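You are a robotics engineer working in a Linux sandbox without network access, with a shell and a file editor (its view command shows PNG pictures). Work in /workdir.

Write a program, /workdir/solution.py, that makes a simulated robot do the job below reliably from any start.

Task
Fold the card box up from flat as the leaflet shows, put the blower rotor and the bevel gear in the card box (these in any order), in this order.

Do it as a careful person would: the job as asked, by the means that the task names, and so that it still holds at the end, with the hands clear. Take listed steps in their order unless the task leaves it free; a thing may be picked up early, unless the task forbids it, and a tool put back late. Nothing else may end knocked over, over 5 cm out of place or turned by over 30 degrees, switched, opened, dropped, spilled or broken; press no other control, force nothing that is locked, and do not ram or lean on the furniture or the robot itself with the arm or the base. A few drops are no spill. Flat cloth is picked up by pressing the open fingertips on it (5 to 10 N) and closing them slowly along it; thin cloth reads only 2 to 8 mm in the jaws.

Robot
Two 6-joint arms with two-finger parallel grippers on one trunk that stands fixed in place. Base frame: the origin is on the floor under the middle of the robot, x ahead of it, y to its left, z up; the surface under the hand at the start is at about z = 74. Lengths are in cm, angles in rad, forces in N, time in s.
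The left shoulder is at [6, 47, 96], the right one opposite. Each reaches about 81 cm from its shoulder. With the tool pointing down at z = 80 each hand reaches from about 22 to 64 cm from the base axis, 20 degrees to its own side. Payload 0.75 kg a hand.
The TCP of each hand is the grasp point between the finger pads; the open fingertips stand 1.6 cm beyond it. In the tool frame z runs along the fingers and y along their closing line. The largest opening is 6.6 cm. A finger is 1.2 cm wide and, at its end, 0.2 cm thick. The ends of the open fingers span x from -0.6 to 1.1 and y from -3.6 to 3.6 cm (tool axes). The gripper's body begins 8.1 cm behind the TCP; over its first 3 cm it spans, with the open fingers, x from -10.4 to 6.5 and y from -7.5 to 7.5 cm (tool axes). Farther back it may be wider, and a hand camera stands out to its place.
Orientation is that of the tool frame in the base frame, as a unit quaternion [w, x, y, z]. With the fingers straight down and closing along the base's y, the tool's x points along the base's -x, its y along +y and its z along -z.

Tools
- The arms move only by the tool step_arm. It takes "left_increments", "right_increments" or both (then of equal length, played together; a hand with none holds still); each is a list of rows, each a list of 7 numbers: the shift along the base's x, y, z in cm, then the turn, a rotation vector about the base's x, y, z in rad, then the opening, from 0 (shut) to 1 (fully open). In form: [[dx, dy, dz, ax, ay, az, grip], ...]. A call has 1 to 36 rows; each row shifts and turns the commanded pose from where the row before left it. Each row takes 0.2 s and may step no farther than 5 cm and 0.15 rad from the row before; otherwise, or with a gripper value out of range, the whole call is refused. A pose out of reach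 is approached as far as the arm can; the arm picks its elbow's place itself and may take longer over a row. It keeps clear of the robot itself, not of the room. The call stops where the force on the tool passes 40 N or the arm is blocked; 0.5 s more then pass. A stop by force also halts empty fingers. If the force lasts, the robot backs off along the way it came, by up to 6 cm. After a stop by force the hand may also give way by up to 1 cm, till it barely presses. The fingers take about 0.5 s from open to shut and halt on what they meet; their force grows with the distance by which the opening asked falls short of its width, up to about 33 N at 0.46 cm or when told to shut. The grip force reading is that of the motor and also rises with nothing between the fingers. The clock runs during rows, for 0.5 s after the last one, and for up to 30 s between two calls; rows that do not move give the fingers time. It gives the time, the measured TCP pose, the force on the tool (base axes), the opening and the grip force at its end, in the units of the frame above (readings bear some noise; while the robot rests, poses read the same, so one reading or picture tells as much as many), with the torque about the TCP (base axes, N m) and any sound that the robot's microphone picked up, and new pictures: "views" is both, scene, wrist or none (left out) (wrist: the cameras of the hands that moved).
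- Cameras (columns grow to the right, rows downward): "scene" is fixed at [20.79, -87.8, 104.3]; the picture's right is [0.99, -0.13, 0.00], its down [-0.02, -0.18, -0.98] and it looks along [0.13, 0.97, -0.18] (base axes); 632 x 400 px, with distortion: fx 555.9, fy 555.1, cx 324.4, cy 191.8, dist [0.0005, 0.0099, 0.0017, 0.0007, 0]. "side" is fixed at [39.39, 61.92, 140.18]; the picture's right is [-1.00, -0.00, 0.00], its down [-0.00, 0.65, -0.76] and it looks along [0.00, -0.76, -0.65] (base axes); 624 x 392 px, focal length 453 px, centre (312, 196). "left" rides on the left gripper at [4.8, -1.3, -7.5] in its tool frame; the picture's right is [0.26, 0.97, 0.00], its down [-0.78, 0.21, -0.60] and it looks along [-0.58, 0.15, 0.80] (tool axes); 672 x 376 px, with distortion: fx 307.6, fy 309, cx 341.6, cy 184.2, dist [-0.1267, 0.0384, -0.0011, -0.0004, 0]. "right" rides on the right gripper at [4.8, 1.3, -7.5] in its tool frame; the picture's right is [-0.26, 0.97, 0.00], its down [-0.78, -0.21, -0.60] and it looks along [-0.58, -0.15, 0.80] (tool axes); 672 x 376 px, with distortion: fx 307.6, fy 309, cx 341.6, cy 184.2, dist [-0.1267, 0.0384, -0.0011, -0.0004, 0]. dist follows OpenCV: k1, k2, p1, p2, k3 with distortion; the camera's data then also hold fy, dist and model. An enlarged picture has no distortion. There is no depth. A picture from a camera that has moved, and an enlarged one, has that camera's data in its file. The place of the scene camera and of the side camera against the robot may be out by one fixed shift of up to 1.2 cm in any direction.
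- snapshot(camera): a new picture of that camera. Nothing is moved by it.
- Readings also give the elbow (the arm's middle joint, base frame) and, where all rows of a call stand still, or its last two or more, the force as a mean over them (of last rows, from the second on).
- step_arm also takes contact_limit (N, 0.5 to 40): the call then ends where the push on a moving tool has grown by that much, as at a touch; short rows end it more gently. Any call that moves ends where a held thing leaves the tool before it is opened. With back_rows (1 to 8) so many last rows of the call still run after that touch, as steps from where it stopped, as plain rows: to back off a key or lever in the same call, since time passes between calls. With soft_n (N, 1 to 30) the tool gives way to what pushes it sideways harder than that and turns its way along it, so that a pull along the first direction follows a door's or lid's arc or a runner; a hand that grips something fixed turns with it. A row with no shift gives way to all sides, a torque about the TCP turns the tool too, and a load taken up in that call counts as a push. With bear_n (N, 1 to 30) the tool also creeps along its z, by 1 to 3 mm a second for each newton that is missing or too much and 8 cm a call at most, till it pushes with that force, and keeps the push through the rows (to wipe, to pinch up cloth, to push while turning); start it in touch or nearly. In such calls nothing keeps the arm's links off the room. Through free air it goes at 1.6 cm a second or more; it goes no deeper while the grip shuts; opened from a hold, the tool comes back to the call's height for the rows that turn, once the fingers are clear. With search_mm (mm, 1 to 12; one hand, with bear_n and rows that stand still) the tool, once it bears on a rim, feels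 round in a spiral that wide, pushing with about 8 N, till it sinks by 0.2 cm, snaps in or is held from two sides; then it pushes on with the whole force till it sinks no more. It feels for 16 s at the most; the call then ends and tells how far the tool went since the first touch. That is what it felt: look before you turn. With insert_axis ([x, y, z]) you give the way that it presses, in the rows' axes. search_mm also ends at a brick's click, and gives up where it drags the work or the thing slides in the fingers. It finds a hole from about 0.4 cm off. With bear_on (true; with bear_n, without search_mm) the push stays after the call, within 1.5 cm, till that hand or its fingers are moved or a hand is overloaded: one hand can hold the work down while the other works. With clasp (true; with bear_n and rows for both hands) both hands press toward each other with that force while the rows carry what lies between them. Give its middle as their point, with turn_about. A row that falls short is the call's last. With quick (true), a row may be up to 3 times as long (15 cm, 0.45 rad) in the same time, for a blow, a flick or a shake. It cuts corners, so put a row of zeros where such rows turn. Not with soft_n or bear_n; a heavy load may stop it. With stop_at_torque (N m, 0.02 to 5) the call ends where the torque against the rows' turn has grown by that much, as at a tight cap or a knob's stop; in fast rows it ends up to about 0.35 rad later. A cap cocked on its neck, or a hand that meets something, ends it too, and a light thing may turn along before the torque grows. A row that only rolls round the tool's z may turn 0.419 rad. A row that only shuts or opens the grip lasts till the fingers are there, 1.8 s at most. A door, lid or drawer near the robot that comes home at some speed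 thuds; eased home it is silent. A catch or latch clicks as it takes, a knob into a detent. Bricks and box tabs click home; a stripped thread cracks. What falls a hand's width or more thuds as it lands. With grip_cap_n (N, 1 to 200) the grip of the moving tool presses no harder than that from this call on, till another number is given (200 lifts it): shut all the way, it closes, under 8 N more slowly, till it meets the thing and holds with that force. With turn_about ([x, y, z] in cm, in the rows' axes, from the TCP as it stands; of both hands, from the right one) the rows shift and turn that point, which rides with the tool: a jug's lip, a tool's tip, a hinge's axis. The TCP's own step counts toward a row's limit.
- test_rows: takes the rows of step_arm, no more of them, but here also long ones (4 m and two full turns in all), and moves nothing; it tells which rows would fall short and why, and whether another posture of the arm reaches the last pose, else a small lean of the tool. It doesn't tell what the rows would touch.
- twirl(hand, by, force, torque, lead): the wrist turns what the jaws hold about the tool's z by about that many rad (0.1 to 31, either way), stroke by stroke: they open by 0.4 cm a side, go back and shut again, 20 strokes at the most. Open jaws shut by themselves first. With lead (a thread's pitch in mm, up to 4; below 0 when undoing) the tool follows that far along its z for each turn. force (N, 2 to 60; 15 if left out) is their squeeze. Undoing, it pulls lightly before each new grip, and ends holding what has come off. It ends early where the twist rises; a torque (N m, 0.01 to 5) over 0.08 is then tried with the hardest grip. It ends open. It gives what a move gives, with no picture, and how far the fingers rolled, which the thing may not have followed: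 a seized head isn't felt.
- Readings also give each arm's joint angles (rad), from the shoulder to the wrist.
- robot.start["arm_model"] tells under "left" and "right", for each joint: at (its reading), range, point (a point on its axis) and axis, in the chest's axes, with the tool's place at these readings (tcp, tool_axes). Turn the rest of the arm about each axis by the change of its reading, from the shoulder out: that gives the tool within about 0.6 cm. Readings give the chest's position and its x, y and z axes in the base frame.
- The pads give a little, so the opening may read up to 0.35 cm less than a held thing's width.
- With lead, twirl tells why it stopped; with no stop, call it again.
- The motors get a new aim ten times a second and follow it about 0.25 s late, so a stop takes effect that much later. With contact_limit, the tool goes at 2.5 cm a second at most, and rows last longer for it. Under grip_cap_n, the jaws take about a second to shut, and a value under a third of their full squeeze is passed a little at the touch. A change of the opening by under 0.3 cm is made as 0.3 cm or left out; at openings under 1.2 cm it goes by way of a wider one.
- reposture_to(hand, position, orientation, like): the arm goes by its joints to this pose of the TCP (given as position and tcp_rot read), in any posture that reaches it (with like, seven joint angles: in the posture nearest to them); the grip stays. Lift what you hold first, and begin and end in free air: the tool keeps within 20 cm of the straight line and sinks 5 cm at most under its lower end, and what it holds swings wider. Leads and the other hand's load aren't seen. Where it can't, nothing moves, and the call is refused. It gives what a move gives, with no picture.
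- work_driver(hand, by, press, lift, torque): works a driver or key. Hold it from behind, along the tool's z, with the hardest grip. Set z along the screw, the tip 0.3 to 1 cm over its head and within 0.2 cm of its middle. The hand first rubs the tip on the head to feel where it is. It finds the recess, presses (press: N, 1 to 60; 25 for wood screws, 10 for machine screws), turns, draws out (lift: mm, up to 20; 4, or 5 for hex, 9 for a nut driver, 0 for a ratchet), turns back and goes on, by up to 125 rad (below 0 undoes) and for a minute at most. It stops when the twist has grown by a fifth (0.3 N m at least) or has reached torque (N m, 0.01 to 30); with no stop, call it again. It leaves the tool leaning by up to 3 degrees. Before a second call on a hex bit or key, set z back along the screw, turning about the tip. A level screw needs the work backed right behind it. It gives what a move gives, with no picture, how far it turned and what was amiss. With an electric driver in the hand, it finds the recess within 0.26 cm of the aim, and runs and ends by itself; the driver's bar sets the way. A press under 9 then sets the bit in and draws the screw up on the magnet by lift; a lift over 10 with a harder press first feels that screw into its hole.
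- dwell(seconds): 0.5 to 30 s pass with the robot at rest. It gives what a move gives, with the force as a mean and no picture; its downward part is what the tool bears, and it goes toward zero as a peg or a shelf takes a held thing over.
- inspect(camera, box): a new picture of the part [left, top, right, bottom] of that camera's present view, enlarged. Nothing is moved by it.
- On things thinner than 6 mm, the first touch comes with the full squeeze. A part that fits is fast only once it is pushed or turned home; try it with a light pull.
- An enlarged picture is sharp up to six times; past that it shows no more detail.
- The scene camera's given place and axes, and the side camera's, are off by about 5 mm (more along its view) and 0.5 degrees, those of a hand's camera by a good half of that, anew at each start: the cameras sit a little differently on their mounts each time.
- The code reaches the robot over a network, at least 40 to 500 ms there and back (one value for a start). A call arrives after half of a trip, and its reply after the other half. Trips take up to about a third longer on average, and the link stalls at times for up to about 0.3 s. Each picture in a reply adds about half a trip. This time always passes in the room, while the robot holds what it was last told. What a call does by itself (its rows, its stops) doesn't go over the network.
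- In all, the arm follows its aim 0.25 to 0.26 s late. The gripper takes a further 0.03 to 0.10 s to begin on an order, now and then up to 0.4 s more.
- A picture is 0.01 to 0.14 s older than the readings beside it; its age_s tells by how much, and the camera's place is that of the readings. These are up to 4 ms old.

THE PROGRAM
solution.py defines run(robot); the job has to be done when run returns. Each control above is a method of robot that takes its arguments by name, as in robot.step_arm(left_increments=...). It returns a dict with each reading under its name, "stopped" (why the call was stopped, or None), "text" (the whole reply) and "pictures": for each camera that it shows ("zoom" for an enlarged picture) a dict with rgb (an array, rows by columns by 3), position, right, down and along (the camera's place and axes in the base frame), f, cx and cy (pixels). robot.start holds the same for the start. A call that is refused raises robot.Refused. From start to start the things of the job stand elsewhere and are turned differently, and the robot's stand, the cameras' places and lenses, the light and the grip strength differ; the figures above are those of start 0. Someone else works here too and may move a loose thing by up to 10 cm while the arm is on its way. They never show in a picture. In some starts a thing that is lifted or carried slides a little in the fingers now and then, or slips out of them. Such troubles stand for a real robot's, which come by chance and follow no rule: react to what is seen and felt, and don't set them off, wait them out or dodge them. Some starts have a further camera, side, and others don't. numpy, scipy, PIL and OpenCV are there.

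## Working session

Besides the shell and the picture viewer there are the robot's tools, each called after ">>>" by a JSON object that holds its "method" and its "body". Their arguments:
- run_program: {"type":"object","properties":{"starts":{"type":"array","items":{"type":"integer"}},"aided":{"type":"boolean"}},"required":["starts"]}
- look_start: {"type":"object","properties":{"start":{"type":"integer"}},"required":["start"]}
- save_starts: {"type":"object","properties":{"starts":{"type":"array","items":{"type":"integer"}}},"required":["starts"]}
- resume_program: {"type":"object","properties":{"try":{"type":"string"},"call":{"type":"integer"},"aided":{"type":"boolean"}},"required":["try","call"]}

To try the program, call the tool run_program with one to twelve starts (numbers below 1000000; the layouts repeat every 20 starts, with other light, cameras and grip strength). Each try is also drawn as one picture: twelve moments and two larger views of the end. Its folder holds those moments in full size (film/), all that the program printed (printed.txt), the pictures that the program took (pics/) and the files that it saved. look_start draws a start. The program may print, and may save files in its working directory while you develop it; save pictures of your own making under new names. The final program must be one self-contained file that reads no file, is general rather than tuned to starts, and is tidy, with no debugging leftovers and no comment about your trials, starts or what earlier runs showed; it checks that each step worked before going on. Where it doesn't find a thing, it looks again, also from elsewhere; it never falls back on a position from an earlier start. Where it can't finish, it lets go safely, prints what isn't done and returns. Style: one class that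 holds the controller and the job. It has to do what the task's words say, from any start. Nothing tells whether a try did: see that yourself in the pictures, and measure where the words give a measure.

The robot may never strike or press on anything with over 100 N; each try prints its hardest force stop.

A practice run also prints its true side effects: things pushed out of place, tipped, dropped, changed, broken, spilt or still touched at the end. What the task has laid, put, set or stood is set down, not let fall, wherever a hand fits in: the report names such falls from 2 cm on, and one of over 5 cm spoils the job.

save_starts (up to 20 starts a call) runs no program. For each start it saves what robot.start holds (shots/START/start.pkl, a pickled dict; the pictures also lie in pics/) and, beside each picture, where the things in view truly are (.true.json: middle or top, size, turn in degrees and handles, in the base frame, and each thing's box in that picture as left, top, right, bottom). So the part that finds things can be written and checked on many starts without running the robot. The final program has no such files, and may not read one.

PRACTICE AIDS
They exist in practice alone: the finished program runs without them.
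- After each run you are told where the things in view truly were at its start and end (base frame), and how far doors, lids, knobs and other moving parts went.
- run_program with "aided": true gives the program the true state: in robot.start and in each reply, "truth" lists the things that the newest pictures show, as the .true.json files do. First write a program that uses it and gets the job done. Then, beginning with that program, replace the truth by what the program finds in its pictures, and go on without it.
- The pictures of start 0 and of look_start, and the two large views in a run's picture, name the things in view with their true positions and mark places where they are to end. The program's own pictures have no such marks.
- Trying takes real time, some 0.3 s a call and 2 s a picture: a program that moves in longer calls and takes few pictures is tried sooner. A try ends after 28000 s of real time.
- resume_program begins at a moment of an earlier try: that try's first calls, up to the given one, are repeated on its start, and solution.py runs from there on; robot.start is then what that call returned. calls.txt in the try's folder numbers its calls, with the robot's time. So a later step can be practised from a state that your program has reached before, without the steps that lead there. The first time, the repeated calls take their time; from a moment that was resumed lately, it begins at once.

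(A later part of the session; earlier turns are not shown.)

```bash
cd /workdir && wc -l p1.py p2.py p3.py && cat p1.py && cat p2.py
```

```text
  152 p1.py
  263 p2.py
  923 p3.py
 1338 total
"""Fold a card box up from its flat blank, then put the blower rotor and the bevel gear in it.

The hands' cameras are matched against a model of the blank, which gives the box's pose, the angle of every
crease and the hands' own errors. The next step is always chosen from what was last seen.
Lengths are in cm, forces in N and angles in degrees.
"""
import collections
import copy
import itertools
import math
from types import SimpleNamespace

import cv2
import numpy as np
from scipy.ndimage import map_coordinates
from scipy.spatial.transform import Rotation

TABLE, TABLE_EDGE = 74.0, 25.0
HALF_CARD = 0.15
TIP = np.array([0.37, 0.0, 1.6])
OPEN = 6.6
HANDS = ("left", "right")
EX, EY, EZ = np.eye(3)


def sin(degrees):
    return math.sin(math.radians(degrees))


def cos(degrees):
    return math.cos(math.radians(degrees))


def turn(axis, degrees):
    return Rotation.from_rotvec(np.multiply(axis, math.radians(degrees))).as_matrix()


def rotvec(matrix):
    return Rotation.from_matrix(matrix).as_rotvec()


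def from_rotvec(vector):
    return Rotation.from_rotvec(vector).as_matrix()


def from_quaternion(q):
    return Rotation.from_quat([q[1], q[2], q[3], q[0]]).as_matrix()


def unit(v):
    v = np.asarray(v, float)
    return v / np.maximum(np.linalg.norm(v, axis=-1, keepdims=True), 1e-9)


# ---- The blank. Its frame: x across, y along, z up from the table. ----

def wall(side):
    return 1 + (side > 0)


def ear(side, end):
    return 3 + 2 * (side > 0) + (end > 0)


def outer(end):
    return 7 + 3 * (end > 0)


def build_panels():
    """Each panel: parent, hinge point, hinge axis, convex outline, which edges are cut."""
    panels = [None] * 13

    def add(index, parent, pivot, axis, outline, cut, sx=1, sy=1):
        points = np.array([(x * sx, y * sy, HALF_CARD) for x, y in outline])
        panels[index] = (parent, np.array([*pivot, HALF_CARD]), np.array(axis, float), points, cut)

    add(0, -1, (0, 0), EZ, [(-6.65, -10.8), (6.65, -10.8), (6.65, 10.8), (-6.65, 10.8)], ())
    for s in (-1, 1):
        add(wall(s), 0, (6.65 * s, 0), -s * EY, [(6.65, -10.5), (12.9, -10.5), (12.9, 10.5), (6.65, 10.5)], (1,), s)
        for e in (-1, 1):
            outline = [(6.95, 10.5), (12.72, 10.5), (12.45, 14.2), (11.15, 16.63), (7.3, 16.63), (6.95, 16.3)]
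            add(ear(s, e), wall(s), (0, 10.5 * e), e * EX, outline, (1, 2, 3, 4, 5), s, e)
        strips = ((10.8, 17.1, 6.73, 6.73), (17.1, 17.8, 6.33, 6.3), (17.8, 23.77, 6.3, 6.02))
        for k, (near, far, w0, w1) in enumerate(strips):
            add(outer(s) + k, outer(s) + k - 1 if k else 0, (0, near * s), s * EX,
                [(-w0, near), (w0, near), (w1, far), (-w1, far)], (1, 2, 3) if k == 2 else (1, 3), 1, s)
    return panels


PANELS = build_panels()
SLOTS = [np.array([3.47 * s, 10.155 * e]) for s in (-1, 1) for e in (-1, 1)]
SLOT_HALF = np.array([1.39, 0.225])


def build_outline():
    """Bounding planes of every panel, and points spread along all their edges."""
    planes, rim = [], []
    for index, (_, _, _, points, cut) in enumerate(PANELS):
        rows = [(*EZ, 2 * HALF_CARD, 1), (*-EZ, 0, 1)]
        for k, (a, b) in enumerate(zip(points, np.roll(points, -1, 0))):
            along = unit(b - a)
            out = np.cross(along, EZ)
            out *= np.sign(out @ (a - points.mean(0)))
            bulge = 0 if k in cut else 0.1
            rows.append((*out, out @ a + bulge, 2 if k in cut else 1))
            count = int(np.linalg.norm(b - a) / 0.55)
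            for t in (np.arange(count) + 0.5) / max(count, 1):
                p = a + (b - a) * t + bulge * out
                if not (abs(p[1]) > 23.7 and 1.9 < abs(p[0]) < 5):
                    rim += [(index, *(p + face * HALF_CARD * EZ), *along) for face in (-1, 1)]
        planes.append(np.array(rows))
    for slot in SLOTS:
        for s in (-1, 1):
            rim += [(0, slot[0] + x, slot[1] + s * SLOT_HALF[1], 2 * HALF_CARD, *EX) for x in (-0.9, -0.3, 0.3, 0.9)]
            rim.append((0, slot[0] + s * SLOT_HALF[0], slot[1], 2 * HALF_CARD, *EY))
    rim = np.array(rim)
    return planes, rim[:, 0].astype(int), rim[:, 1:4], rim[:, 4:]


PLANES, RIM_PANEL, RIM_POINT, RIM_ALONG = build_outline()
CARRIES = np.eye(13, dtype=bool)
for _child in range(1, 13):
    CARRIES[:, _child] |= CARRIES[:, PANELS[_child][0]]


def place_panels(box, angles):
    """Rotation and shift of each panel for a box pose (x, y, heading) and hinge angles, in degrees."""
    rotations, shifts = [turn(EZ, box[2])], [np.array([box[0], box[1], TABLE])]
    for (parent, pivot, axis, _, _), angle in zip(PANELS[1:], angles[1:]):
        r = turn(axis, angle)
        shifts.append(shifts[parent] + rotations[parent] @ (pivot - r @ pivot))
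        rotations.append(rotations[parent] @ r)
    return np.array(rotations), np.array(shifts)


def cast(placed, eye, rays):
    """What each ray meets first (0 nothing, 1 a card face, 2 a cut edge), how far along it, and on which panel."""
    label, depth, panel = np.zeros(len(rays), int), np.full(len(rays), np.inf), np.full(len(rays), -1)
    for index, (r, t, planes) in enumerate(zip(*placed, PLANES)):
        start, way = (eye - t) @ r, rays @ r
        slope = way @ planes[:, :3].T
        reach = (planes[:, 3] - planes[:, :3] @ start) / np.where(abs(slope) < 1e-9, 1e-9, slope)
        entries = np.where(slope < 0, reach, -np.inf)
        enter, leave = entries.max(1), np.where(slope >= 0, reach, np.inf).min(1)
        hit = (enter < leave) & (enter > 0) & (enter < depth)
        if index == 0:
            spot = (start + way * np.where(hit, enter, 0)[:, None])[:, :2]
            hit &= ~(abs(abs(spot) - SLOTS[-1]) < SLOT_HALF).all(1)
        label[hit], depth[hit], panel[hit] = planes[entries.argmax(1), 4][hit], enter[hit], index
    return label, depth, panel


# ---- Pictures ----

RADII = (40, 30, 20, 14, 10, 6, 4, 3)
PARTS = {"blower rotor": ((2.2, 0), (2.2, 2.6)), "bevel gear": ((2.05, 0), (2.05, 0.8), (0.8, 2.4))}  # radius, height
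PART_FOOT = 0.35
CLEAR_DEPTH = 50  # beyond this x, a card-coloured patch may be a picture on the leaflet


def make_view(picture, white=(1, 1, 1)):
    """An undistorted picture in neutral colours, with its camera."""
    K = np.array([[picture["f"], 0, picture["cx"]], [0, picture.get("fy", picture["f"]), picture["cy"]], [0, 0, 1.0]])
    rgb = np.ascontiguousarray(picture["rgb"], np.uint8)
    if picture.get("dist") is not None:
        rgb = cv2.undistort(rgb, K, np.array(picture["dist"], float))
    u, _, vt = np.linalg.svd(np.c_[picture["right"], picture["down"], picture["along"]])
    view = SimpleNamespace(K=K, eye=np.array(picture["position"], float), axes=u @ vt, valid=np.zeros(rgb.shape[:2], np.uint8))
    view.valid[2:-2, 2:-2] = 1
    sort_colours(view, cv2.GaussianBlur(rgb.astype(np.float32), (0, 0), 0.7) / np.float32(white))
    return view


def sort_colours(view, rgb):
    red, green, blue = rgb.transpose(2, 0, 1)
    view.rgb, view.light = rgb, rgb.mean(2)
    view.warm, tint = np.maximum(red - blue, 0), (red - blue) / (red + blue + 12)
    view.tint = tint - np.maximum(0.225 - view.light / 500, 0)  # a shadow on the table takes on some of the card's colour
    orange = (red - green > 0.6 * (red - blue)) & (red - green > 0.18 * red + 4) & (red > 30)
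    view.parts = dict(zip(PARTS, (orange, (blue - red > 0.25 * blue + 4) & (blue - green > 0.15 * blue + 2))))
    view.teal = (green - red > 0.2 * green + 4) & (blue < 1.15 * green)
    view.card = (view.tint > 0.115) & (red > 42) & (green > 0.62 * red) & (green < 0.97 * red) & ~orange
    view.bare = (abs(tint) < 0.085) & (view.light > 50)


def table_colour(view):
    """The colour cast of the grey table in front of the robot."""
    v, u = np.nonzero(view.valid)
    rgb, ground = view.rgb[v, u], on_level(view, np.c_[u, v], 0)
    grey = (rgb.min(1) > 0.77 * rgb.max(1)) & (rgb.min(1) > 45) & (abs(ground[:, :2] - [34, 0]) < [18, 50]).all(1)
    colour = np.median(rgb[grey], 0) if grey.sum() > 500 else np.ones(3)
    return colour / colour.mean()


def project(view, points):
    q = (points - view.eye) @ view.axes @ view.K.T
    return q[..., :2] / np.maximum(q[..., 2:], 1e-3)


def rays(view, pixels):
    return np.concatenate([pixels, np.ones_like(pixels[..., :1])], -1) @ (view.axes @ np.linalg.inv(view.K)).T


def on_level(view, pixels, height):
    """Where the rays through these pixels are at this height over the table."""
    way = rays(view, pixels)
    return view.eye + way * ((TABLE + height - view.eye[2]) / np.minimum(way[..., 2:], -1e-3))


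def usable(view, pixels):
    u, v = np.round(np.clip(pixels, -1, 1e4)).astype(int).T
    height, width = view.valid.shape
    return view.valid[np.clip(v, 0, height - 1), np.clip(u, 0, width - 1)].T > 0


def sample(image, points):
    return map_coordinates(image, [points[..., 1], points[..., 0]], order=1, mode="nearest")


def shift_view(view, offset, rotation):
    """Move a camera, and turn it about its hand's fingertips."""
    r = from_rotvec(rotation)
    view.eye, view.axes = view.pivot + offset + r @ (view.eye - view.pivot), r @ view.axes
    view.pivot, view.offset, view.twist = view.pivot + offset, view.offset + offset, r @ view.twist


def mount_view(view, tips, rotation, eye, axes, opening):
    """Put the camera on a hand at this pose, and blank out that hand's fingers."""
    view.eye, view.axes = eye, axes
    for s in (-1, 1):
        corners = [(x, s * (opening / 2 + y), z) for x, y, z in
                   ((-0.2, 0, 1.65), (0.95, 0, 1.65), (0.95, 0.2, 1.65), (-2.2, 0.2, -4.5), (2.25, 0.2, -4.5),
                    (2.25, 2.75, -4.5), (1.6, 1.5, -1.4), (0, 4.5, -4.5), (-2.4, 0.2, -7), (1.5, 0.2, -7), (1, 5, -7))]
        hull = cv2.convexHull(np.int32(np.clip(project(view, np.array(corners)), -5000, 5000)))
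        cv2.fillConvexPoly(view.valid, hull, 0)
        cv2.polylines(view.valid, [hull], True, 0, 5)
    view.pivot, view.eye, view.axes = tips, tips + rotation @ (eye - TIP), rotation @ axes


def finger_edges(opening):
    edges = []
    for s in (-1, 1):
        y = s * opening / 2
        edges += [((-0.12, y, 1.6), (0.86, y, 1.6)), ((-0.12, y, 1.6), (-1.27, y + 0.28 * s, -1.9)),
                  ((0.86, y + 0.08 * s, 1.6), (1.49, y + 1.31 * s, -1.4))]
    return np.array(edges)


def find_mount(view, eye, axes, opening):
    """The hand camera's true place in the tool frame, from where the fingertips show."""
    light = cv2.GaussianBlur(np.minimum(view.rgb.max(2), 110), (0, 0), 0.7)
    grid = np.array(list(itertools.product(range(-6, 7), repeat=3)))
    for step in (0.12, 0.025):
        eyes = eye + grid * step
        q = (finger_edges(opening) - eyes[:, None, None]) @ axes @ view.K.T
        q = q[..., :2] / q[..., 2:]
        a, b = q[:, :, 0], q[:, :, 1]
        normal = unit((b - a)[..., ::-1] * [1, -1])
        middle = q.reshape(len(eyes), 2, 6, 2).mean(2).repeat(3, 1)
        normal = 1.2 * (normal * np.sign((((a + b) / 2 - middle) * normal).sum(-1, keepdims=True)))[:, :, None]
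        points = a[:, :, None] + (b - a)[:, :, None] * np.linspace(0.1, 0.9, 8)[:, None]
        eye = eyes[(sample(light, points + normal) - sample(light, points - normal)).mean((1, 2)).argmax()]
    return eye


def match_edges(view, placed, radius):
    """Pair the model's visible card borders with borders in the picture, up to `radius` pixels away."""
    r, t = placed[0][RIM_PANEL], placed[1][RIM_PANEL]
    points = np.einsum("nij,nj->ni", r, RIM_POINT) + t
    pixels = project(view, points)
    along = unit(project(view, points + 0.05 * np.einsum("nij,nj->ni", r, RIM_ALONG)) - pixels)
    keep = np.flatnonzero(usable(view, pixels) & ((points - view.eye) @ view.axes[:, 2] > 3))
    points, pixels, along = points[keep], pixels[keep], along[keep]
    normal = along[:, ::-1] * [1, -1]
    seen = cast(placed, view.eye, points - view.eye)[1] > 1 - 0.25 / np.linalg.norm(points - view.eye, axis=1)
    labels = np.array([cast(placed, view.eye, rays(view, pixels + d * normal))[0] for d in (-4, -2, -1.1, -0.4, 0.4, 1.1, 2, 4)])
    forward, backward = (((row[1:4] == 1).all(0) & (row[4:6] != 1).all(0)) | ((row[:4] == 2).all(0) & (row[4:] == 0).all(0))
                         for row in (labels, labels[::-1]))
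    normal[backward] *= -1
    outline = cast(placed, view.eye, rays(view, pixels + np.clip(radius / 2, 3, 10) * normal))[0] == 0
    chosen = seen & (forward | backward) & (outline | (radius <= 6))
    keep, points, pixels, along, normal, outline = (a[chosen] for a in (keep, points, pixels, along, normal, outline))
    steps = np.arange(-radius - 3, radius + 3.1, 0.5)
    line = pixels[:, None] + normal[:, None] * steps[:, None]
    warm, tint = (sum(sample(image, line + k * along[:, None]) for k in (-2, 0, 2)) / 3 for image in (view.warm, view.tint))
    inside, beyond = (warm[:, 2:-10] + warm[:, 4:-8]) / 2, (warm[:, 8:-4] + warm[:, 9:-3]) / 2
    clear = usable(view, line)
    strength = (inside - beyond) / (inside + beyond + 15) * (tint[:, 2:-10] > 0.11) * clear[:, :-12] * clear[:, 12:]
    steps = steps[6:-6]
    slope = (warm[:, 5:-7] - warm[:, 7:-5]) / (inside + beyond + 15)
    score = np.where(strength > 0.12, np.minimum(strength, 0.3) + slope, 0) * np.exp(-0.5 * (steps / radius) ** 2)
    score *= 1 + outline[:, None] * (tint[:, 12:] < 0.1)
    best = score.argmax(1)
    found = score[np.arange(len(best)), best] > 0
    global NEXP; NEXP = len(found)  #D
    return RIM_PANEL[keep][found], points[found], normal[found], steps[best][found]


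def fit_box(view, box, angles, box_sd, angle_sd, hand_sd):
    """Refine the box's pose, its creases' angles and the pose error of the hand that took this view."""
    view, box, angles = copy.copy(view), np.array(box, float), np.array(angles, float)
    sd = np.concatenate([box_sd, angle_sd[1:], hand_sd]).astype(float)
    moved = np.zeros(len(sd))
    for radius in RADII:
        placed = place_panels(box, angles)
        panel, points, normal, error = match_edges(view, placed, radius)
        pixels = project(view, points)
        pull = np.stack([((project(view, points + 0.01 * e) - pixels) * normal).sum(1) / 0.01 for e in np.eye(3)], 1)
        jacobian = np.zeros((len(points), len(sd)))
        jacobian[:, :2] = pull[:, :2]
        for j, (_, pivot, axis, _, _) in enumerate(PANELS):
            lever = points - (placed[0][j] @ pivot + placed[1][j])
            jacobian[:, 2 + j] = np.cross(lever, pull) @ (placed[0][j] @ axis) * CARRIES[j, panel] * math.radians(1)
        jacobian[:, 15:] = -np.c_[pull, np.cross(points - view.pivot, pull) * math.radians(1)]
        jacobian *= sd
        step = np.zeros(len(sd))
        for scale in (radius, radius / 2, radius / 3.5, radius / 3.5):
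            weight = 1 / (1 + ((error - jacobian @ step) / scale) ** 2) ** 2 / (3 + radius / 2)
            normal_matrix = jacobian.T @ (jacobian * weight[:, None]) + np.eye(len(sd))
            step = np.linalg.solve(normal_matrix, jacobian.T @ (weight * error) - moved)
        moved += step
        change = step * sd
        box += change[:3]
        angles[1:] += change[3:15]
        shift_view(view, change[15:18], np.radians(change[18:]))
    wrong, uneven = mismatch(view, box, angles)
    edges = int((abs(error - jacobian @ step) < 1.5).sum())
    cost = wrong + uneven / 2 - edges / 2000 + 0.01 * moved[:3] @ moved[:3]
    global MOVED; MOVED = moved, uneven  #D
    return SimpleNamespace(box=box, angles=angles, view=view, wrong=wrong, edges=edges, cost=cost)


def mismatch(view, box, angles):
    """How far the model is from explaining a picture: the share of its area that is off, and that of uneven shading."""
    height, width = view.valid.shape
    v, u = np.mgrid[2:height:4, 2:width:4]
    pixels = np.c_[u.ravel(), v.ravel()]
    ground = on_level(view, pixels, 0)
    near = (abs((ground[:, :2] - box[:2]) @ turn(EZ, box[2])[:2, :2]) < [16, 28]).all(1)
    near &= (ground[:, 0] > TABLE_EDGE) & (ground[:, 0] < CLEAR_DEPTH)
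    label, _, panel = (a.reshape(u.shape) for a in cast(place_panels(box, angles), view.eye, rays(view, pixels)))
    card, bare = (mask[v, u] & (view.valid[v, u] > 0) for mask in (view.card, view.bare))
    patches = cv2.connectedComponents(np.uint8(card & (near.reshape(u.shape) | (label > 0))), connectivity=4)[1]
    card &= np.isin(patches, patches[card & (label > 0)])
    wrong, total = 20 + (card & (label == 0)).sum() + (bare & (label == 1)).sum(), 20 + card.sum()
    global DBG; DBG = (card & (label == 0)).sum() / total, (bare & (label == 1)).sum() / total  #D
    shades = [np.log(view.light[v, u][card & (panel == index)]) for index in range(13)]
    uneven = sum(np.minimum(((shade - np.median(shade)) / 0.4) ** 2, 1).sum() for shade in shades if len(shade) > 5)
    return wrong / total, uneven / total


def align_fits(fits):
    """One view cannot tell the box's heading from the hand's; the line between the places of two views can."""
    tips = np.array([complex(*fit.view.pivot[:2]) for fit in fits])
    seen = (tips - [complex(*fit.box[:2]) for fit in fits]) * np.exp([-1j * math.radians(fit.box[2]) for fit in fits])
    heading = np.angle((tips[1] - tips[0]) / (seen[1] - seen[0]))
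    middle = tips.mean() - seen.mean() * np.exp(1j * heading)
    for fit in fits:
        shift_view(fit.view, np.zeros(3), (heading - math.radians(fit.box[2])) * EZ)
        fit.box = np.array([middle.real, middle.imag, math.degrees(heading)])


def search_box(views, angles):
    """A few box poses, anywhere on the table, that put the most of the model's rim on card-coloured pixels."""
    rotations, shifts = place_panels((0, 0, 0), angles)
    points = np.einsum("nij,nj->ni", rotations[RIM_PANEL], RIM_POINT) + shifts[RIM_PANEL]
    middles = np.array([r @ panel[3].mean(0) + t for r, t, panel in zip(rotations, shifts, PANELS)])
    points = (points + 0.8 * unit(middles[RIM_PANEL] - points))[::7]
    grid = np.array([(x, y, 0) for x in range(14, 56) for y in range(-18, 42)])
    worths = [(view.card - 1.5 * view.bare) * view.valid for view in views]
    found = []
    for heading in range(-72, 73, 4):
        score = np.zeros(len(grid))
        for view, worth in zip(views, worths):
            pixels = project(view, grid[:, None] + points @ turn(EZ, heading).T)
            u, v = np.clip(pixels, 0, np.array(worth.shape[::-1]) - 1).astype(int).T
            score += worth[v, u].sum(0)
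        found.append((score.max(), *grid[score.argmax(), :2], heading))
    poses = []
    for _, *pose in sorted(found, reverse=True):
        if all(abs(pose[2] - better[2]) > 14 for better in poses):
            poses.append(pose)
    return poses[:2]


def middle_of(hull):
    moments = cv2.moments(hull)
    return np.array([moments["m10"], moments["m01"]]) / moments["m00"]


def find_part(view, name):
    """How well the best patch of a part's colour matches its outline (0 to 1), and where the part then stands."""
    rings = np.array([(r * cos(a), r * sin(a), TABLE + PART_FOOT + z) for r, z in PARTS[name] for a in range(0, 360, 15)])
    mask = cv2.morphologyEx(view.parts[name] * view.valid, cv2.MORPH_CLOSE, np.ones((5, 5), np.uint8))
    best = 0.0, None
    for contour in cv2.findContours(mask, cv2.RETR_EXTERNAL, cv2.CHAIN_APPROX_SIMPLE)[0]:
        hull = cv2.convexHull(np.float32(contour))
        if cv2.contourArea(hull) < 120:
            continue
        seen = on_level(view, middle_of(hull), 1.5) * [1, 1, 0]
        if not (10 < seen[0] < 62 and abs(seen[1]) < 62):
            continue
        place = seen
        for _ in range(3):
            model = cv2.convexHull(np.float32(project(view, rings + place)))
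            place = place + seen - on_level(view, middle_of(model), 1.5) * [1, 1, 0]
        shared = cv2.intersectConvexConvex(hull, model)[0]
        left, top, width, height = cv2.boundingRect(contour)
        cloth = view.teal[max(top - 4, 0):top + height + 4, max(left - 4, 0):left + width + 4].mean()
        score = shared / (cv2.contourArea(hull) + cv2.contourArea(model) - shared) - cloth
        if score > best[0]:
            best = score, place + TABLE * EZ
    return best
```

```bash
cd /workdir && sed -n 1,470p p3.py
```

```text
# ---- The robot and the job ----

DOWN = np.diag([-1.0, 1.0, -1.0])
NO_PUSH = np.zeros(3)
JOINTS = [0, 1, 3, 4, 5, 6]
PLAY = np.array([4.5, 11.0, 8.5, 2.5, 2.5, 5.5]) * 1e-3  # rad by which friction holds each joint behind its aim
SAG = np.array([0, 0.62, 0, 0.5, 0.4, 0]) * 1e-3  # rad for each cm of level lever
GIVE = 1 / np.array([6500, 28000, 16000, 2500, 2500, 1300])  # rad for each N cm
MOST_LEAD = np.array([1.1, 1.1, 1.1, 0.022, 0.022, 0.022])
WALL_LENGTH, WALL_MOMENT = 6.25, 30.0
WALLS, EARS = (1, -1), ((-1, 1), (1, 1), (-1, -1), (1, -1))
PLACES = dict(zip(PARTS, ((0, 1.5), (0, -4.0))))
FLAT, CREASED, HALF_ROLLED, ROLLED = (0, 0, 0), (50, 24, 3), (51, 50, 55), (90, 85, 95)  # an end flap's three creases
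WORST_MATCH = 0.1
PART_SEEN, PART_CLEAR = 0.45, 0.65  # scores of a part that is partly hidden or tipped over, and of one in full view
UPRIGHT = 74  # the least angle at which a long wall may be left
FIRST_DOUBT, LATER_DOUBT = (0, 0, 0.5, 4, 4, 4), (0, 0, 0.25, 1.3, 1.3, 0.5)  # of a hand's place and turn
NEAR, FAR = 32.5, 39.0  # the box's x for work at its back and at its front
FIRM = 25  # what a holding hand should read: its push and its joints' friction
STATIONS = ((28, 26, -8), (28, 4, -28)), ((36, 16, -18), (25, 10, -22)), ((30, 32, -6), (30, 8, -34))
NEAREST = 27.5  # the least x for a pressing hand, for the trunk's sake


def other(hand):
    return HANDS[hand == "left"]


def own_side(hand):
    return 1 if hand == "left" else -1


def hand_at(end):
    return HANDS[end < 0]


def flap(end, *values):
    return {outer(end) + k: value for k, value in enumerate(values)}


def flap_view(end, *guesses):
    """The arguments of view_end() for an end flap that is in one of these states."""
    return end, 0, {**flap(end, 5, 6, 6), ear(1, end): 4, ear(-1, end): 4}, [flap(end, *guess) for guess in guesses]


class BoxJob:
    """A step that does not work raises RuntimeError; the hands are then cleared and the scene is looked at afresh."""

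    def __init__(self, robot):
        self.robot = robot
        self.reading = robot.start
        self.aim, self.grip, self.push, self.sense, self.ahead = {}, {}, {}, {}, {}
        self.offset, self.twist, self.doubt, self.camera, self.white = {}, {}, {}, {}, {}
        self.home = {hand: self.joints(hand) for hand in HANDS}
        for hand in HANDS:
            self.aim[hand] = self.read(hand)
            self.grip[hand], self.push[hand], self.sense[hand] = 1.0, NO_PUSH, np.zeros(6)
            self.ahead[hand] = self.lead(hand, self.joints(hand))
            self.offset[hand], self.twist[hand], self.doubt[hand] = np.zeros(3), np.eye(3), FIRST_DOUBT
            view = make_view(robot.start["pictures"][hand])
            axes = self.read(hand)[1].T @ view.axes
            self.camera[hand] = find_mount(view, np.array([4.8, -1.3 * own_side(hand), -7.5]), axes, self.opening(hand)), axes
        self.box, self.angles, self.parts, self.tray = np.zeros(3), np.zeros(13), {}, None
        self.pinching, self.misses, self.clicks, self.tries = None, 0, collections.Counter(), collections.Counter()
        self.fold, self.refusals, self.taken, self.lean, self.foot = None, 0, None, 0, 0.0
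        self.seen, self.squared, self.tucked, self.locked, self.packed = False, False, set(), set(), set()

    # ---- Where things are ----

    def read(self, hand):
        return np.array(self.reading[hand + "_position"], float), from_quaternion(self.reading[hand + "_tcp_rot"])

    def corrected(self, hand, pose):
        return pose[0] + pose[1] @ TIP + self.offset[hand], self.twist[hand] @ pose[1]

    def pose(self, hand):
        """The point between the fingertips and the tool's axes, as they truly are."""
        return self.corrected(hand, self.read(hand))

    def target(self, hand):
        """The same for the pose that the hand was last sent to."""
        return self.corrected(hand, self.aim[hand])

    def opening(self, hand):
        return float(self.reading[hand + "_opening"])

    def carried(self):
        """The part that is between the right hand's fingers, if any."""
        return self.taken if self.grip["right"] == 0 and self.opening("right") > 1.0 else None

    def force(self, hand):
        return np.array(self.reading[hand + "_ft_force"], float)

    def frame(self):
        return turn(EZ, self.box[2])

    def world(self, point):
        return self.frame() @ np.asarray(point, float) + [self.box[0], self.box[1], TABLE]

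    def local(self, point):
        return self.frame().T @ (point - [self.box[0], self.box[1], TABLE])

    def changed(self, changes):
        angles = self.angles.copy()
        angles[list(changes)] = list(changes.values())
        return angles

    def on_panel(self, index, point, changes):
        """Where a point of the flat blank is, in the box's frame, with these creases' angles changed."""
        rotations, shifts = place_panels((0, 0, 0), self.changed(changes))
        return rotations[index] @ point + shifts[index] - TABLE * EZ

    def on_flap(self, end, rise, roll, distance):
        """A point on the underside of an end flap's last panel, with the flap raised and its top rolled by these angles."""
        return self.on_panel(outer(end) + 2, [0, distance * end, 0], flap(end, rise, roll / 2, roll / 2))

    def tool(self, yaw=0.0, lean_x=0.0, lean_y=0.0, swing=0.0):
        """Tool axes: fingers down, turned by yaw, the wrist tipped toward the box's +x and +y, all of it turned by swing."""
        return self.frame() @ turn(EZ, swing) @ turn(EY, lean_x) @ turn(EX, -lean_y) @ turn(EZ, yaw) @ DOWN

    def by_finger(self, point, axes, side, opening=OPEN):
        """Where the hand must be for the lowest corner of its finger on this side to be at a point of the box's frame."""
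        across = axes[:, 1] * np.sign(axes[:, 1] @ self.frame() @ side)
        return self.world(point) + 0.5 * abs(axes[2, 0]) * EZ - across * opening / 2

    def station(self, x=NEAR, raised=False):
        """A pose for the box at this x, just so far left that the left arm reaches it and its right end stays off the parts' tray."""
        raised = raised or (self.angles[outer(-1)] > 35 and not self.fold)
        reach, least = (12.3, 7) if -1 in self.locked else (13.5, 10) if raised else (25, np.interp(x, (NEAR, FAR), (17, 12)))
        return np.array([x, max([least] + [y + reach for y in self.tray[abs(self.tray[:, 0] - x) < 8.3, 1]]), 0.0])

    def inside(self, place):
        return len(self.locked) == 2 and (abs(self.local(place)[:2]) < [5.5, 9]).all()

    # ---- The arms ----

    def joints(self, hand):
        return np.array(self.reading[hand + "_joint angles"], float)[JOINTS]

    def chain(self, hand, joints):
        """The TCP, the tool's axes and the Jacobian at these joint angles."""
        model = self.robot.start["arm_model"][hand]
        rotation, shift = np.array(self.reading["chest axes"]).T, np.array(self.reading["chest position"], float)
        points, axes = [], []
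        for k, angle in zip(JOINTS, joints):
            point, axis = np.array(model["point"][k]), unit(model["axis"][k])
            points.append(rotation @ point + shift)
            axes.append(rotation @ axis)
            r = from_rotvec(axis * (angle - model["at"][k]))
            shift, rotation = shift + rotation @ (point - r @ point), rotation @ r
        position = rotation @ model["tcp"] + shift
        return position, rotation @ np.transpose(model["tool_axes"]), np.c_[np.cross(axes, position - points), axes].T

    def solve(self, hand, joints, position, axes, rounds=2):
        for _ in range(rounds):
            now, now_axes, jacobian = self.chain(hand, joints)
            weighted = jacobian * [[1], [1], [1], [20], [20], [20]]
            miss = np.r_[position - now, 20 * rotvec(axes @ now_axes.T)]
            joints = joints + np.clip(np.linalg.solve(weighted.T @ weighted + 0.5 * np.eye(6), weighted.T @ miss), -0.4, 0.4)
        return joints

    def reaches(self, hand, point, axes, margin=0.04):
        """Whether the arm can take this pose with its joints inside their ranges and the elbow still bent."""
        axes = self.twist[hand].T @ axes
        position = point - self.offset[hand] - axes @ TIP
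        joints = self.home[hand]
        start, start_axes, _ = self.chain(hand, joints)
        swing = rotvec(axes @ start_axes.T)
        for t in np.linspace(1 / 8, 1, 8):
            joints = self.solve(hand, joints, start + (position - start) * t, from_rotvec(swing * t) @ start_axes, 3)
        low, high = np.array(self.robot.start["arm_model"][hand]["range"])[JOINTS].T
        return (np.linalg.norm(self.chain(hand, joints)[0] - position) < 0.1
                and (joints > low + margin).all() and (joints < high - margin).all())

    def first_reachable(self, hand, points, choices):
        """The first of these sets of arguments of tool() with which the hand reaches all these points of the box's frame."""
        for choice in choices:
            if all(self.reaches(hand, self.world(point), self.tool(*choice)) for point in points):
                log(' axes', hand, choice)  #D
                return choice
        log(' unreachable', hand, points, choices[0], self.box)  #D
        raise RuntimeError("the work lies out of reach")

    def lead(self, hand, joints):
        """How far the command must lie from a pose, given the joints' friction and sag and the wanted push."""
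        position, axes, jacobian = self.chain(hand, joints)
        load = jacobian.T @ np.r_[self.push[hand], np.cross(axes @ TIP, self.push[hand])]
        ahead, ahead_axes, _ = self.chain(hand, joints + PLAY * self.sense[hand] + SAG * jacobian[2] + GIVE * load)
        return np.r_[ahead - position, rotvec(ahead_axes @ axes.T)]

    def rows(self, hand, path):
        """Command rows that take a hand along a list of (TCP, tool axes, grip, push)."""
        position, axes = self.aim[hand]
        joints = self.solve(hand, self.joints(hand), position, axes)
        rows = []
        for next_position, next_axes, self.grip[hand], self.push[hand] in path:
            before, joints = joints, self.solve(hand, joints, next_position, next_axes)
            self.sense[hand] = np.clip(self.sense[hand] + (joints - before) / 0.0015, -1, 1)
            lead = self.ahead[hand] + np.clip(self.lead(hand, joints) - self.ahead[hand], -MOST_LEAD, MOST_LEAD)
            swing = from_rotvec(lead[3:]) @ next_axes @ axes.T @ from_rotvec(-self.ahead[hand][3:])
            shift = next_position - position + lead[:3] - self.ahead[hand][:3]
            rows.append([*map(float, shift), *map(float, rotvec(swing)), self.grip[hand]])
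            position, axes, self.ahead[hand] = next_position, next_axes, lead
        self.aim[hand] = position, axes
        return rows

    def take(self, reply):
        self.reading = reply
        self.clicks[1 if self.locked else -1] += sum(line.count("click") for line in reply["text"].splitlines() if line.startswith("heard"))
        self.heard(reply)  #D

    def move(self, speed=3.0, spin=0.11, rebase=True, **ways):
        """Send hands through lists of (fingertip point, tool axes, grip, push); None or nothing keeps what was."""
        options = {k: ways.pop(k) for k in list(ways) if k not in HANDS}
        paths = {hand: [] for hand in ways}
        state = {hand: (*self.target(hand), self.grip[hand], self.push[hand]) for hand in ways}
        for leg in range(max(map(len, ways.values()))):
            goals = {hand: [old if new is None else new for old, new in itertools.zip_longest(state[hand], way[min(leg, len(way) - 1)])]
                     for hand, way in ways.items()}
            swings = {hand: rotvec(goals[hand][1] @ state[hand][1].T) for hand in ways}
            count = max(math.ceil(max(np.linalg.norm(goals[hand][0] - state[hand][0]) / speed, np.linalg.norm(swings[hand]) / spin,
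                                      np.linalg.norm(goals[hand][3] - state[hand][3]) / 6, 1)) for hand in ways)
            for hand, t in itertools.product(ways, np.arange(1, count + 1) / count):
                (point, axes, _, push), goal = state[hand], goals[hand]
                axes = self.twist[hand].T @ from_rotvec(swings[hand] * t) @ axes
                position = point + (goal[0] - point) * t - self.offset[hand] - axes @ TIP
                paths[hand].append((position, axes, float(np.clip(goal[2], 0, 1)), push + (goal[3] - push) * t))
            state = goals
        for first in range(0, max(map(len, paths.values())), 36):
            rows = {hand + "_increments": self.rows(hand, path[first:first + 36]) for hand, path in paths.items()}
            self.take(self.robot.step_arm(**rows, **options))
            self.trail(rows)  #D
            if self.reading["stopped"]:
                for hand in HANDS:
                    self.push[hand], self.aim[hand] = NO_PUSH, self.read(hand)
                    self.ahead[hand] = self.lead(hand, self.joints(hand))
                raise RuntimeError("a move was stopped")
        short = "short by" in self.reading["text"] and max(np.linalg.norm(self.aim[hand][0] - self.read(hand)[0]) for hand in ways) > 1.5
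        if rebase or short:
            self.aim.update({hand: self.read(hand) for hand in ways})
        if short:
            raise RuntimeError("a pose was out of reach")

    def go(self, hand, point=None, axes=None, grip=None, push=None, **options):
        self.move(**{hand: [(point, axes, grip, push)]}, **options)

    def keep(self, seconds):
        """Hold a fold: the longer a crease is held, the less it springs back."""
        self.take(self.robot.dwell(seconds=seconds))

    def anchor(self, hand, axes=1):
        """Take the place where a pressing hand has stuck as its aim, along these axes. Returns how far off it was."""
        miss = (self.pose(hand)[0] - self.target(hand)[0]) * axes
        self.aim[hand] = self.aim[hand][0] + miss, self.aim[hand][1]
        self.ahead[hand] = self.ahead[hand] - np.r_[miss, 0, 0, 0]
        return np.linalg.norm(miss)

    def settle(self, hand, point, axes):
        """Go to a pose in free air, and correct what is left."""
        for _ in range(3):
            now, now_axes = self.pose(hand)
            if np.linalg.norm(point - now) < 0.15 and np.linalg.norm(rotvec(axes @ now_axes.T)) < 0.01:
                return
            self.go(hand, point, axes)

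    def travel(self, hand, point, axes, grip, height=12):
        """Up, across and down."""
        if self.pinching and self.pinching[0] == hand:
            self.pinching = None
            self.move(**{hand: [(None, None, 0.45, NO_PUSH), (), ()]})
        start, start_axes = self.target(hand)
        high = [np.r_[p[:2], max(p[2], TABLE + height)] for p in (start, point)]
        halfway = [((high[0] + high[1]) / 2, DOWN)] if np.linalg.norm(rotvec(axes @ start_axes.T)) > 2.2 else []
        self.move(**{hand: [(None, None, None, NO_PUSH), (high[0],), *halfway, (high[1], axes, grip), (point,)]})

    def withdraw(self, hand, distance):
        """Lift a hand off the box and take it at least this far from the box's middle, to its own side."""
        side, now = own_side(hand), self.local(self.pose(hand)[0])
        if now[1] * side < distance - 2 or now[2] < 12:
            self.travel(hand, self.world([0, distance * side, 16]), self.tool(90 * side, 0, 15 * side), 1)

    # ---- Looking ----

    def hand_view(self, hand):
        reply = self.robot.snapshot(camera=hand)
        self.heard(reply)  #D
        view = make_view(reply["pictures"][hand], self.white.get(hand, (1, 1, 1)))
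        mount_view(view, *self.pose(hand), *self.camera[hand], self.opening(hand))
        view.hand, view.offset, view.twist = hand, self.offset[hand], self.twist[hand]
        if hand not in self.white:
            self.white[hand] = table_colour(view)
            sort_colours(view, view.rgb / np.float32(self.white[hand]))
        return view

    def match(self, view, guesses, box_sd, loose):
        """Fit the box's pose, the loose creases' angles and the hand's own error to a view.

        Each guess is a pose and some changed angles; the one that suits the picture best is returned, the first in a near tie.
        """
        angle_sd = np.zeros(13)
        angle_sd[list(loose)] = list(loose.values())
        fits = [fit_box(view, pose, self.changed(changes), box_sd, angle_sd, self.doubt[view.hand]) for pose, changes in guesses]
        fits[0].cost -= 0.01
        self.matched(view, box_sd, angle_sd, guesses, fits)  #D
        return min(fits, key=lambda fit: fit.cost)

    def adopt(self, fit):
        if fit.wrong > WORST_MATCH + 0.05 * np.clip(self.refusals - 1, 0, 3):
            self.refusals += 1
            raise RuntimeError("the box does not look as it should")
        hand = fit.view.hand
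        self.box, self.angles, self.offset[hand], self.twist[hand] = fit.box, fit.angles, fit.view.offset, fit.view.twist
        if fit.edges > 80:
            self.doubt[hand] = LATER_DOUBT

    def look(self, hand, box_sd=(0.7, 0.7, 2), loose=None, guesses=({},)):
        self.offset[hand] = self.offset[hand] / 2
        self.adopt(self.match(self.hand_view(hand), [(self.box, guess) for guess in guesses], box_sd, loose or {}))

    def view_end(self, end, side, loose, guesses=({},)):
        """Look at one end of the box from above."""
        hand = hand_at(end)
        if not self.push[other(hand)].any():
            self.withdraw(other(hand), 14)
        for y, lean in itertools.product((8, 11, 14), range(12, 37, 4)):
            spot, axes = self.world([3 * side, y * end, 17]), self.tool(90 * end, 0, lean * end)
            if self.reaches(hand, spot - 1.5 * end * EY, axes):
                break
        self.travel(hand, spot, axes, 1)
        self.look(hand, (1, 1, 3), loose, guesses)

    def judge(self):
        """Look how the fold that was last worked on has turned out."""
        self.view_end(*self.fold)
        self.fold = None

    def clear_hands(self, slant):
        """Let go of the box and draw both hands back, slanting to their own sides. A part in the hand is kept."""
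        self.pinching = None
        for hand in HANDS:
            point, axes = self.target(hand)
            if point[2] < TABLE + 14:
                grip = None if self.carried() and hand == "right" else max(self.grip[hand], 0.45)
                high = point + (TABLE + 16 - point[2]) * unit(EZ - axes[:, 2] + slant * own_side(hand) * EY)
                self.move(**{hand: [(None, None, None, NO_PUSH), (point + 0.3 * EZ, None, grip), (), (high,)]})

    def views_from(self, *stations):
        """Pictures from high over the table, with the hands at each of these (x, left y, right y)."""
        views = {hand: [] for hand in HANDS}
        for x, *ys in stations:
            grips = 1, None if self.carried() else 1
            self.move(**{hand: [(np.array([x, y, TABLE + 26]), turn(EY, 20) @ DOWN, grip)] for hand, y, grip in zip(HANDS, ys, grips)})
            for hand in HANDS:
                views[hand].append(self.hand_view(hand))
        return views["left"], views["right"]

    def survey(self):
        """Find the box, the state of its folds and the parts."""
        self.misses += 1
        self.clear_hands(min(self.misses - 1, 2))
        left, right = self.views_from(*STATIONS[(self.misses - 1) % len(STATIONS)])
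        loose = {index: 5 for index in range(1, 13) if abs(self.angles[index]) > 10}
        guesses = [(pose, state) for state in self.states() for pose in search_box(left, self.changed(state))]
        fits = [self.match(view, guesses, (5, 5, 20), loose) for view in left]
        if self.angles[wall(1)] < 62 and all(fit.wrong < WORST_MATCH and fit.edges > 80 for fit in fits):
            align_fits(fits)
            self.doubt["right"] = FIRST_DOUBT
            log(' aligned', fits[0].box - self.tbox() if self.T else 0, np.degrees(rotvec(fits[0].view.twist)))  #D
        self.adopt(min(fits, key=lambda fit: fit.wrong - fit.edges / 2000))
        fits += [self.match(view, [(self.box, {})], (0, 0, 0), {}) for view in right]
        trust = [(fit.wrong < WORST_MATCH) * min(fit.edges / 100, 1) for fit in fits]
        if max(trust[2:]) > 0.4:
            self.adopt(fits[2 + np.argmax(trust[2:])])
        views = [fit.view if share > 0.4 else view for view, fit, share in zip(left + right, fits, trust)]
        for name in PARTS:
            if name not in self.packed and name != self.carried():
                found = [(*find_part(view, name), share) for view, share in zip(views, trust)]
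                score, place, _ = max(found, key=lambda sight: (sight[0] > PART_SEEN, sight[0] + sight[2] / 4))
                log(' part', name, score, place, self.T.get(name, {}).get('centre'))  #D
                if score > PART_SEEN and self.inside(place):
                    self.packed.add(name)
                elif score > PART_SEEN:
                    self.parts[name] = place
                elif name not in self.parts or len(self.locked) == 2:
                    raise RuntimeError(f"the {name} is not in sight")
        if self.tray is None:
            a, b = self.parts.values()
            middle, along = (a + b) / 2, unit(a - b)
            self.tray = np.array([middle + t * along + s * np.cross(along, EZ) for t in range(-9, 10) for s in (-4.5, 0, 4.5)])
        self.seen, self.misses = True, 0

    def states(self):
        """The ways in which the step that is under way may have left the creases."""
        for side in WALLS:
            if self.angles[wall(side)] < 62:
                return [{}] + [{wall(side): angle} for angle in (50, 85) if self.angles[wall(side)] > 10]
        return self.fold[-1] if self.fold else [{}]

    # ---- Holding and shifting the card ----

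    def pressing_spot(self, hand, spots, least, goal):
        """The first of these spots, and a lean away from the other hand, with which a hand can press now and at the goal."""
        s = own_side(hand)
        for (x, y), more in itertools.product(spots, range(0, 38 - least, 3)):
            axes = turn(EZ, 2 * more * s) @ turn(EX, -(least + more) * s) @ turn(EZ, (90 - 2 * more) * s) @ DOWN
            places = self.world([x, y, 0]), turn(EZ, goal[2]) @ [x, y, 0] + [*goal[:2], TABLE]
            if all(place[0] > NEAREST and self.reaches(hand, place + d, axes) for place in places for d in (EX - 3 * EZ, 7 * EZ)):
                log(' hover', hand, (x, y), least + more)  #D
                return x, y, axes
        log(' unreachable', hand, spots, self.box)  #D
        raise RuntimeError("the card lies out of reach")

    def hover(self, hand, x, y, axes, grip=0.0):
        """Bring a hand to just over a spot on the card."""
        self.travel(hand, self.world([x, y, 0]) - 10 * axes[:, 2], axes, 1, 9)
        self.look(hand)
        self.move(**{hand: [(self.by_finger([x, y, 7], axes, EX, 0), axes, grip)]})
        self.go(hand, self.by_finger([x, y, 1.3], axes, EX, 0))

    def bear(self, newtons, *hands):
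        """From just over the card, put the fingertips down and keep them pressing."""
        self.move(rebase=False, **{hand: [(self.target(hand)[0] - 0.9 * EZ,), (None, None, None, -newtons * EZ)] for hand in hands})
        for _ in range(3):
            if max([self.anchor(hand, EZ) for hand in hands]) < 0.1:
                break
            self.move(rebase=False, **{hand: [()] for hand in hands})

    def brace(self, against=NO_PUSH):
        """The next leg for the holding right hand: it bears against the other hand's push, and keeps pressing firmly."""
        force = self.force("right")
        lack = np.clip(min(FIRM - force[2], 33 - np.linalg.norm(force)), -7, 7)
        return None, None, None, np.r_[-against[:2], np.clip(self.push["right"][2] - 0.7 * lack, -32, -8)]

    def hold(self, spot, grip=0.0):
        """Press the card firmly down at this spot with the right hand."""
        now = self.local(self.pose("right")[0])
        if np.linalg.norm(now[:2] - spot) > 2 or now[2] > 1.5 or self.force("right")[2] < 8 or not self.push["right"].any():
            self.withdraw("left", 12)
            self.hover("right", *self.pressing_spot("right", [spot, np.add(spot, (0, -0.9))], 28, self.box), grip)
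            self.bear(14, "right")
        for _ in range(4):
            if abs(FIRM - self.force("right")[2]) < 2.5:
                break
            self.move(rebase=False, right=[self.brace()])
        self.show('right', 'hold %s' % self.push['right'])  #D

    def slide_blank(self):
        """Slide and turn the blank under both hands' fingertips, till it lies across in front of the robot."""
        goal = self.station()
        for hand in HANDS:
            spots = [(x, y * own_side(hand)) for y in (14, 20, 8) for x in (0, 5, -2.5, -5)]
            spots += [(11, 8 * own_side(hand))] * int(self.angles[wall(1)] < 10)
            self.hover(hand, *self.pressing_spot(hand, spots, 13, goal))
        self.bear(10, *HANDS)
        spots = {hand: self.local(self.pose(hand)[0]) for hand in HANDS}
        start, change, ways = self.box, goal - self.box, {hand: [] for hand in HANDS}
        overshoot = np.r_[0.7 * unit(change[:2]), 0.15 * change[2] + np.clip(change[2], -2, 2)]  # the soft arms lag
        for t in np.linspace(0, 1, 5):
            self.box = start + t * (change + overshoot)
            for hand in HANDS:
                ways[hand].append(self.world(spots[hand]) * [1, 1, 0] + self.target(hand)[0] * EZ)
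        self.seen = False
        self.move(speed=0.9, rebase=False, **{
            hand: [(b, None, None, 3.3 * unit(b - a) - 10 * EZ) for a, b in zip(way, way[1:])] + [(), (None, None, None, -10 * EZ)]
            for hand, way in ways.items()})
        for hand in HANDS:
            self.anchor(hand)

    def pinch_wall(self, hand, side=1):
        """Take a long wall between the fingers, upright."""
        if self.pinching == (hand, side) and self.opening(hand) > 0.08:
```

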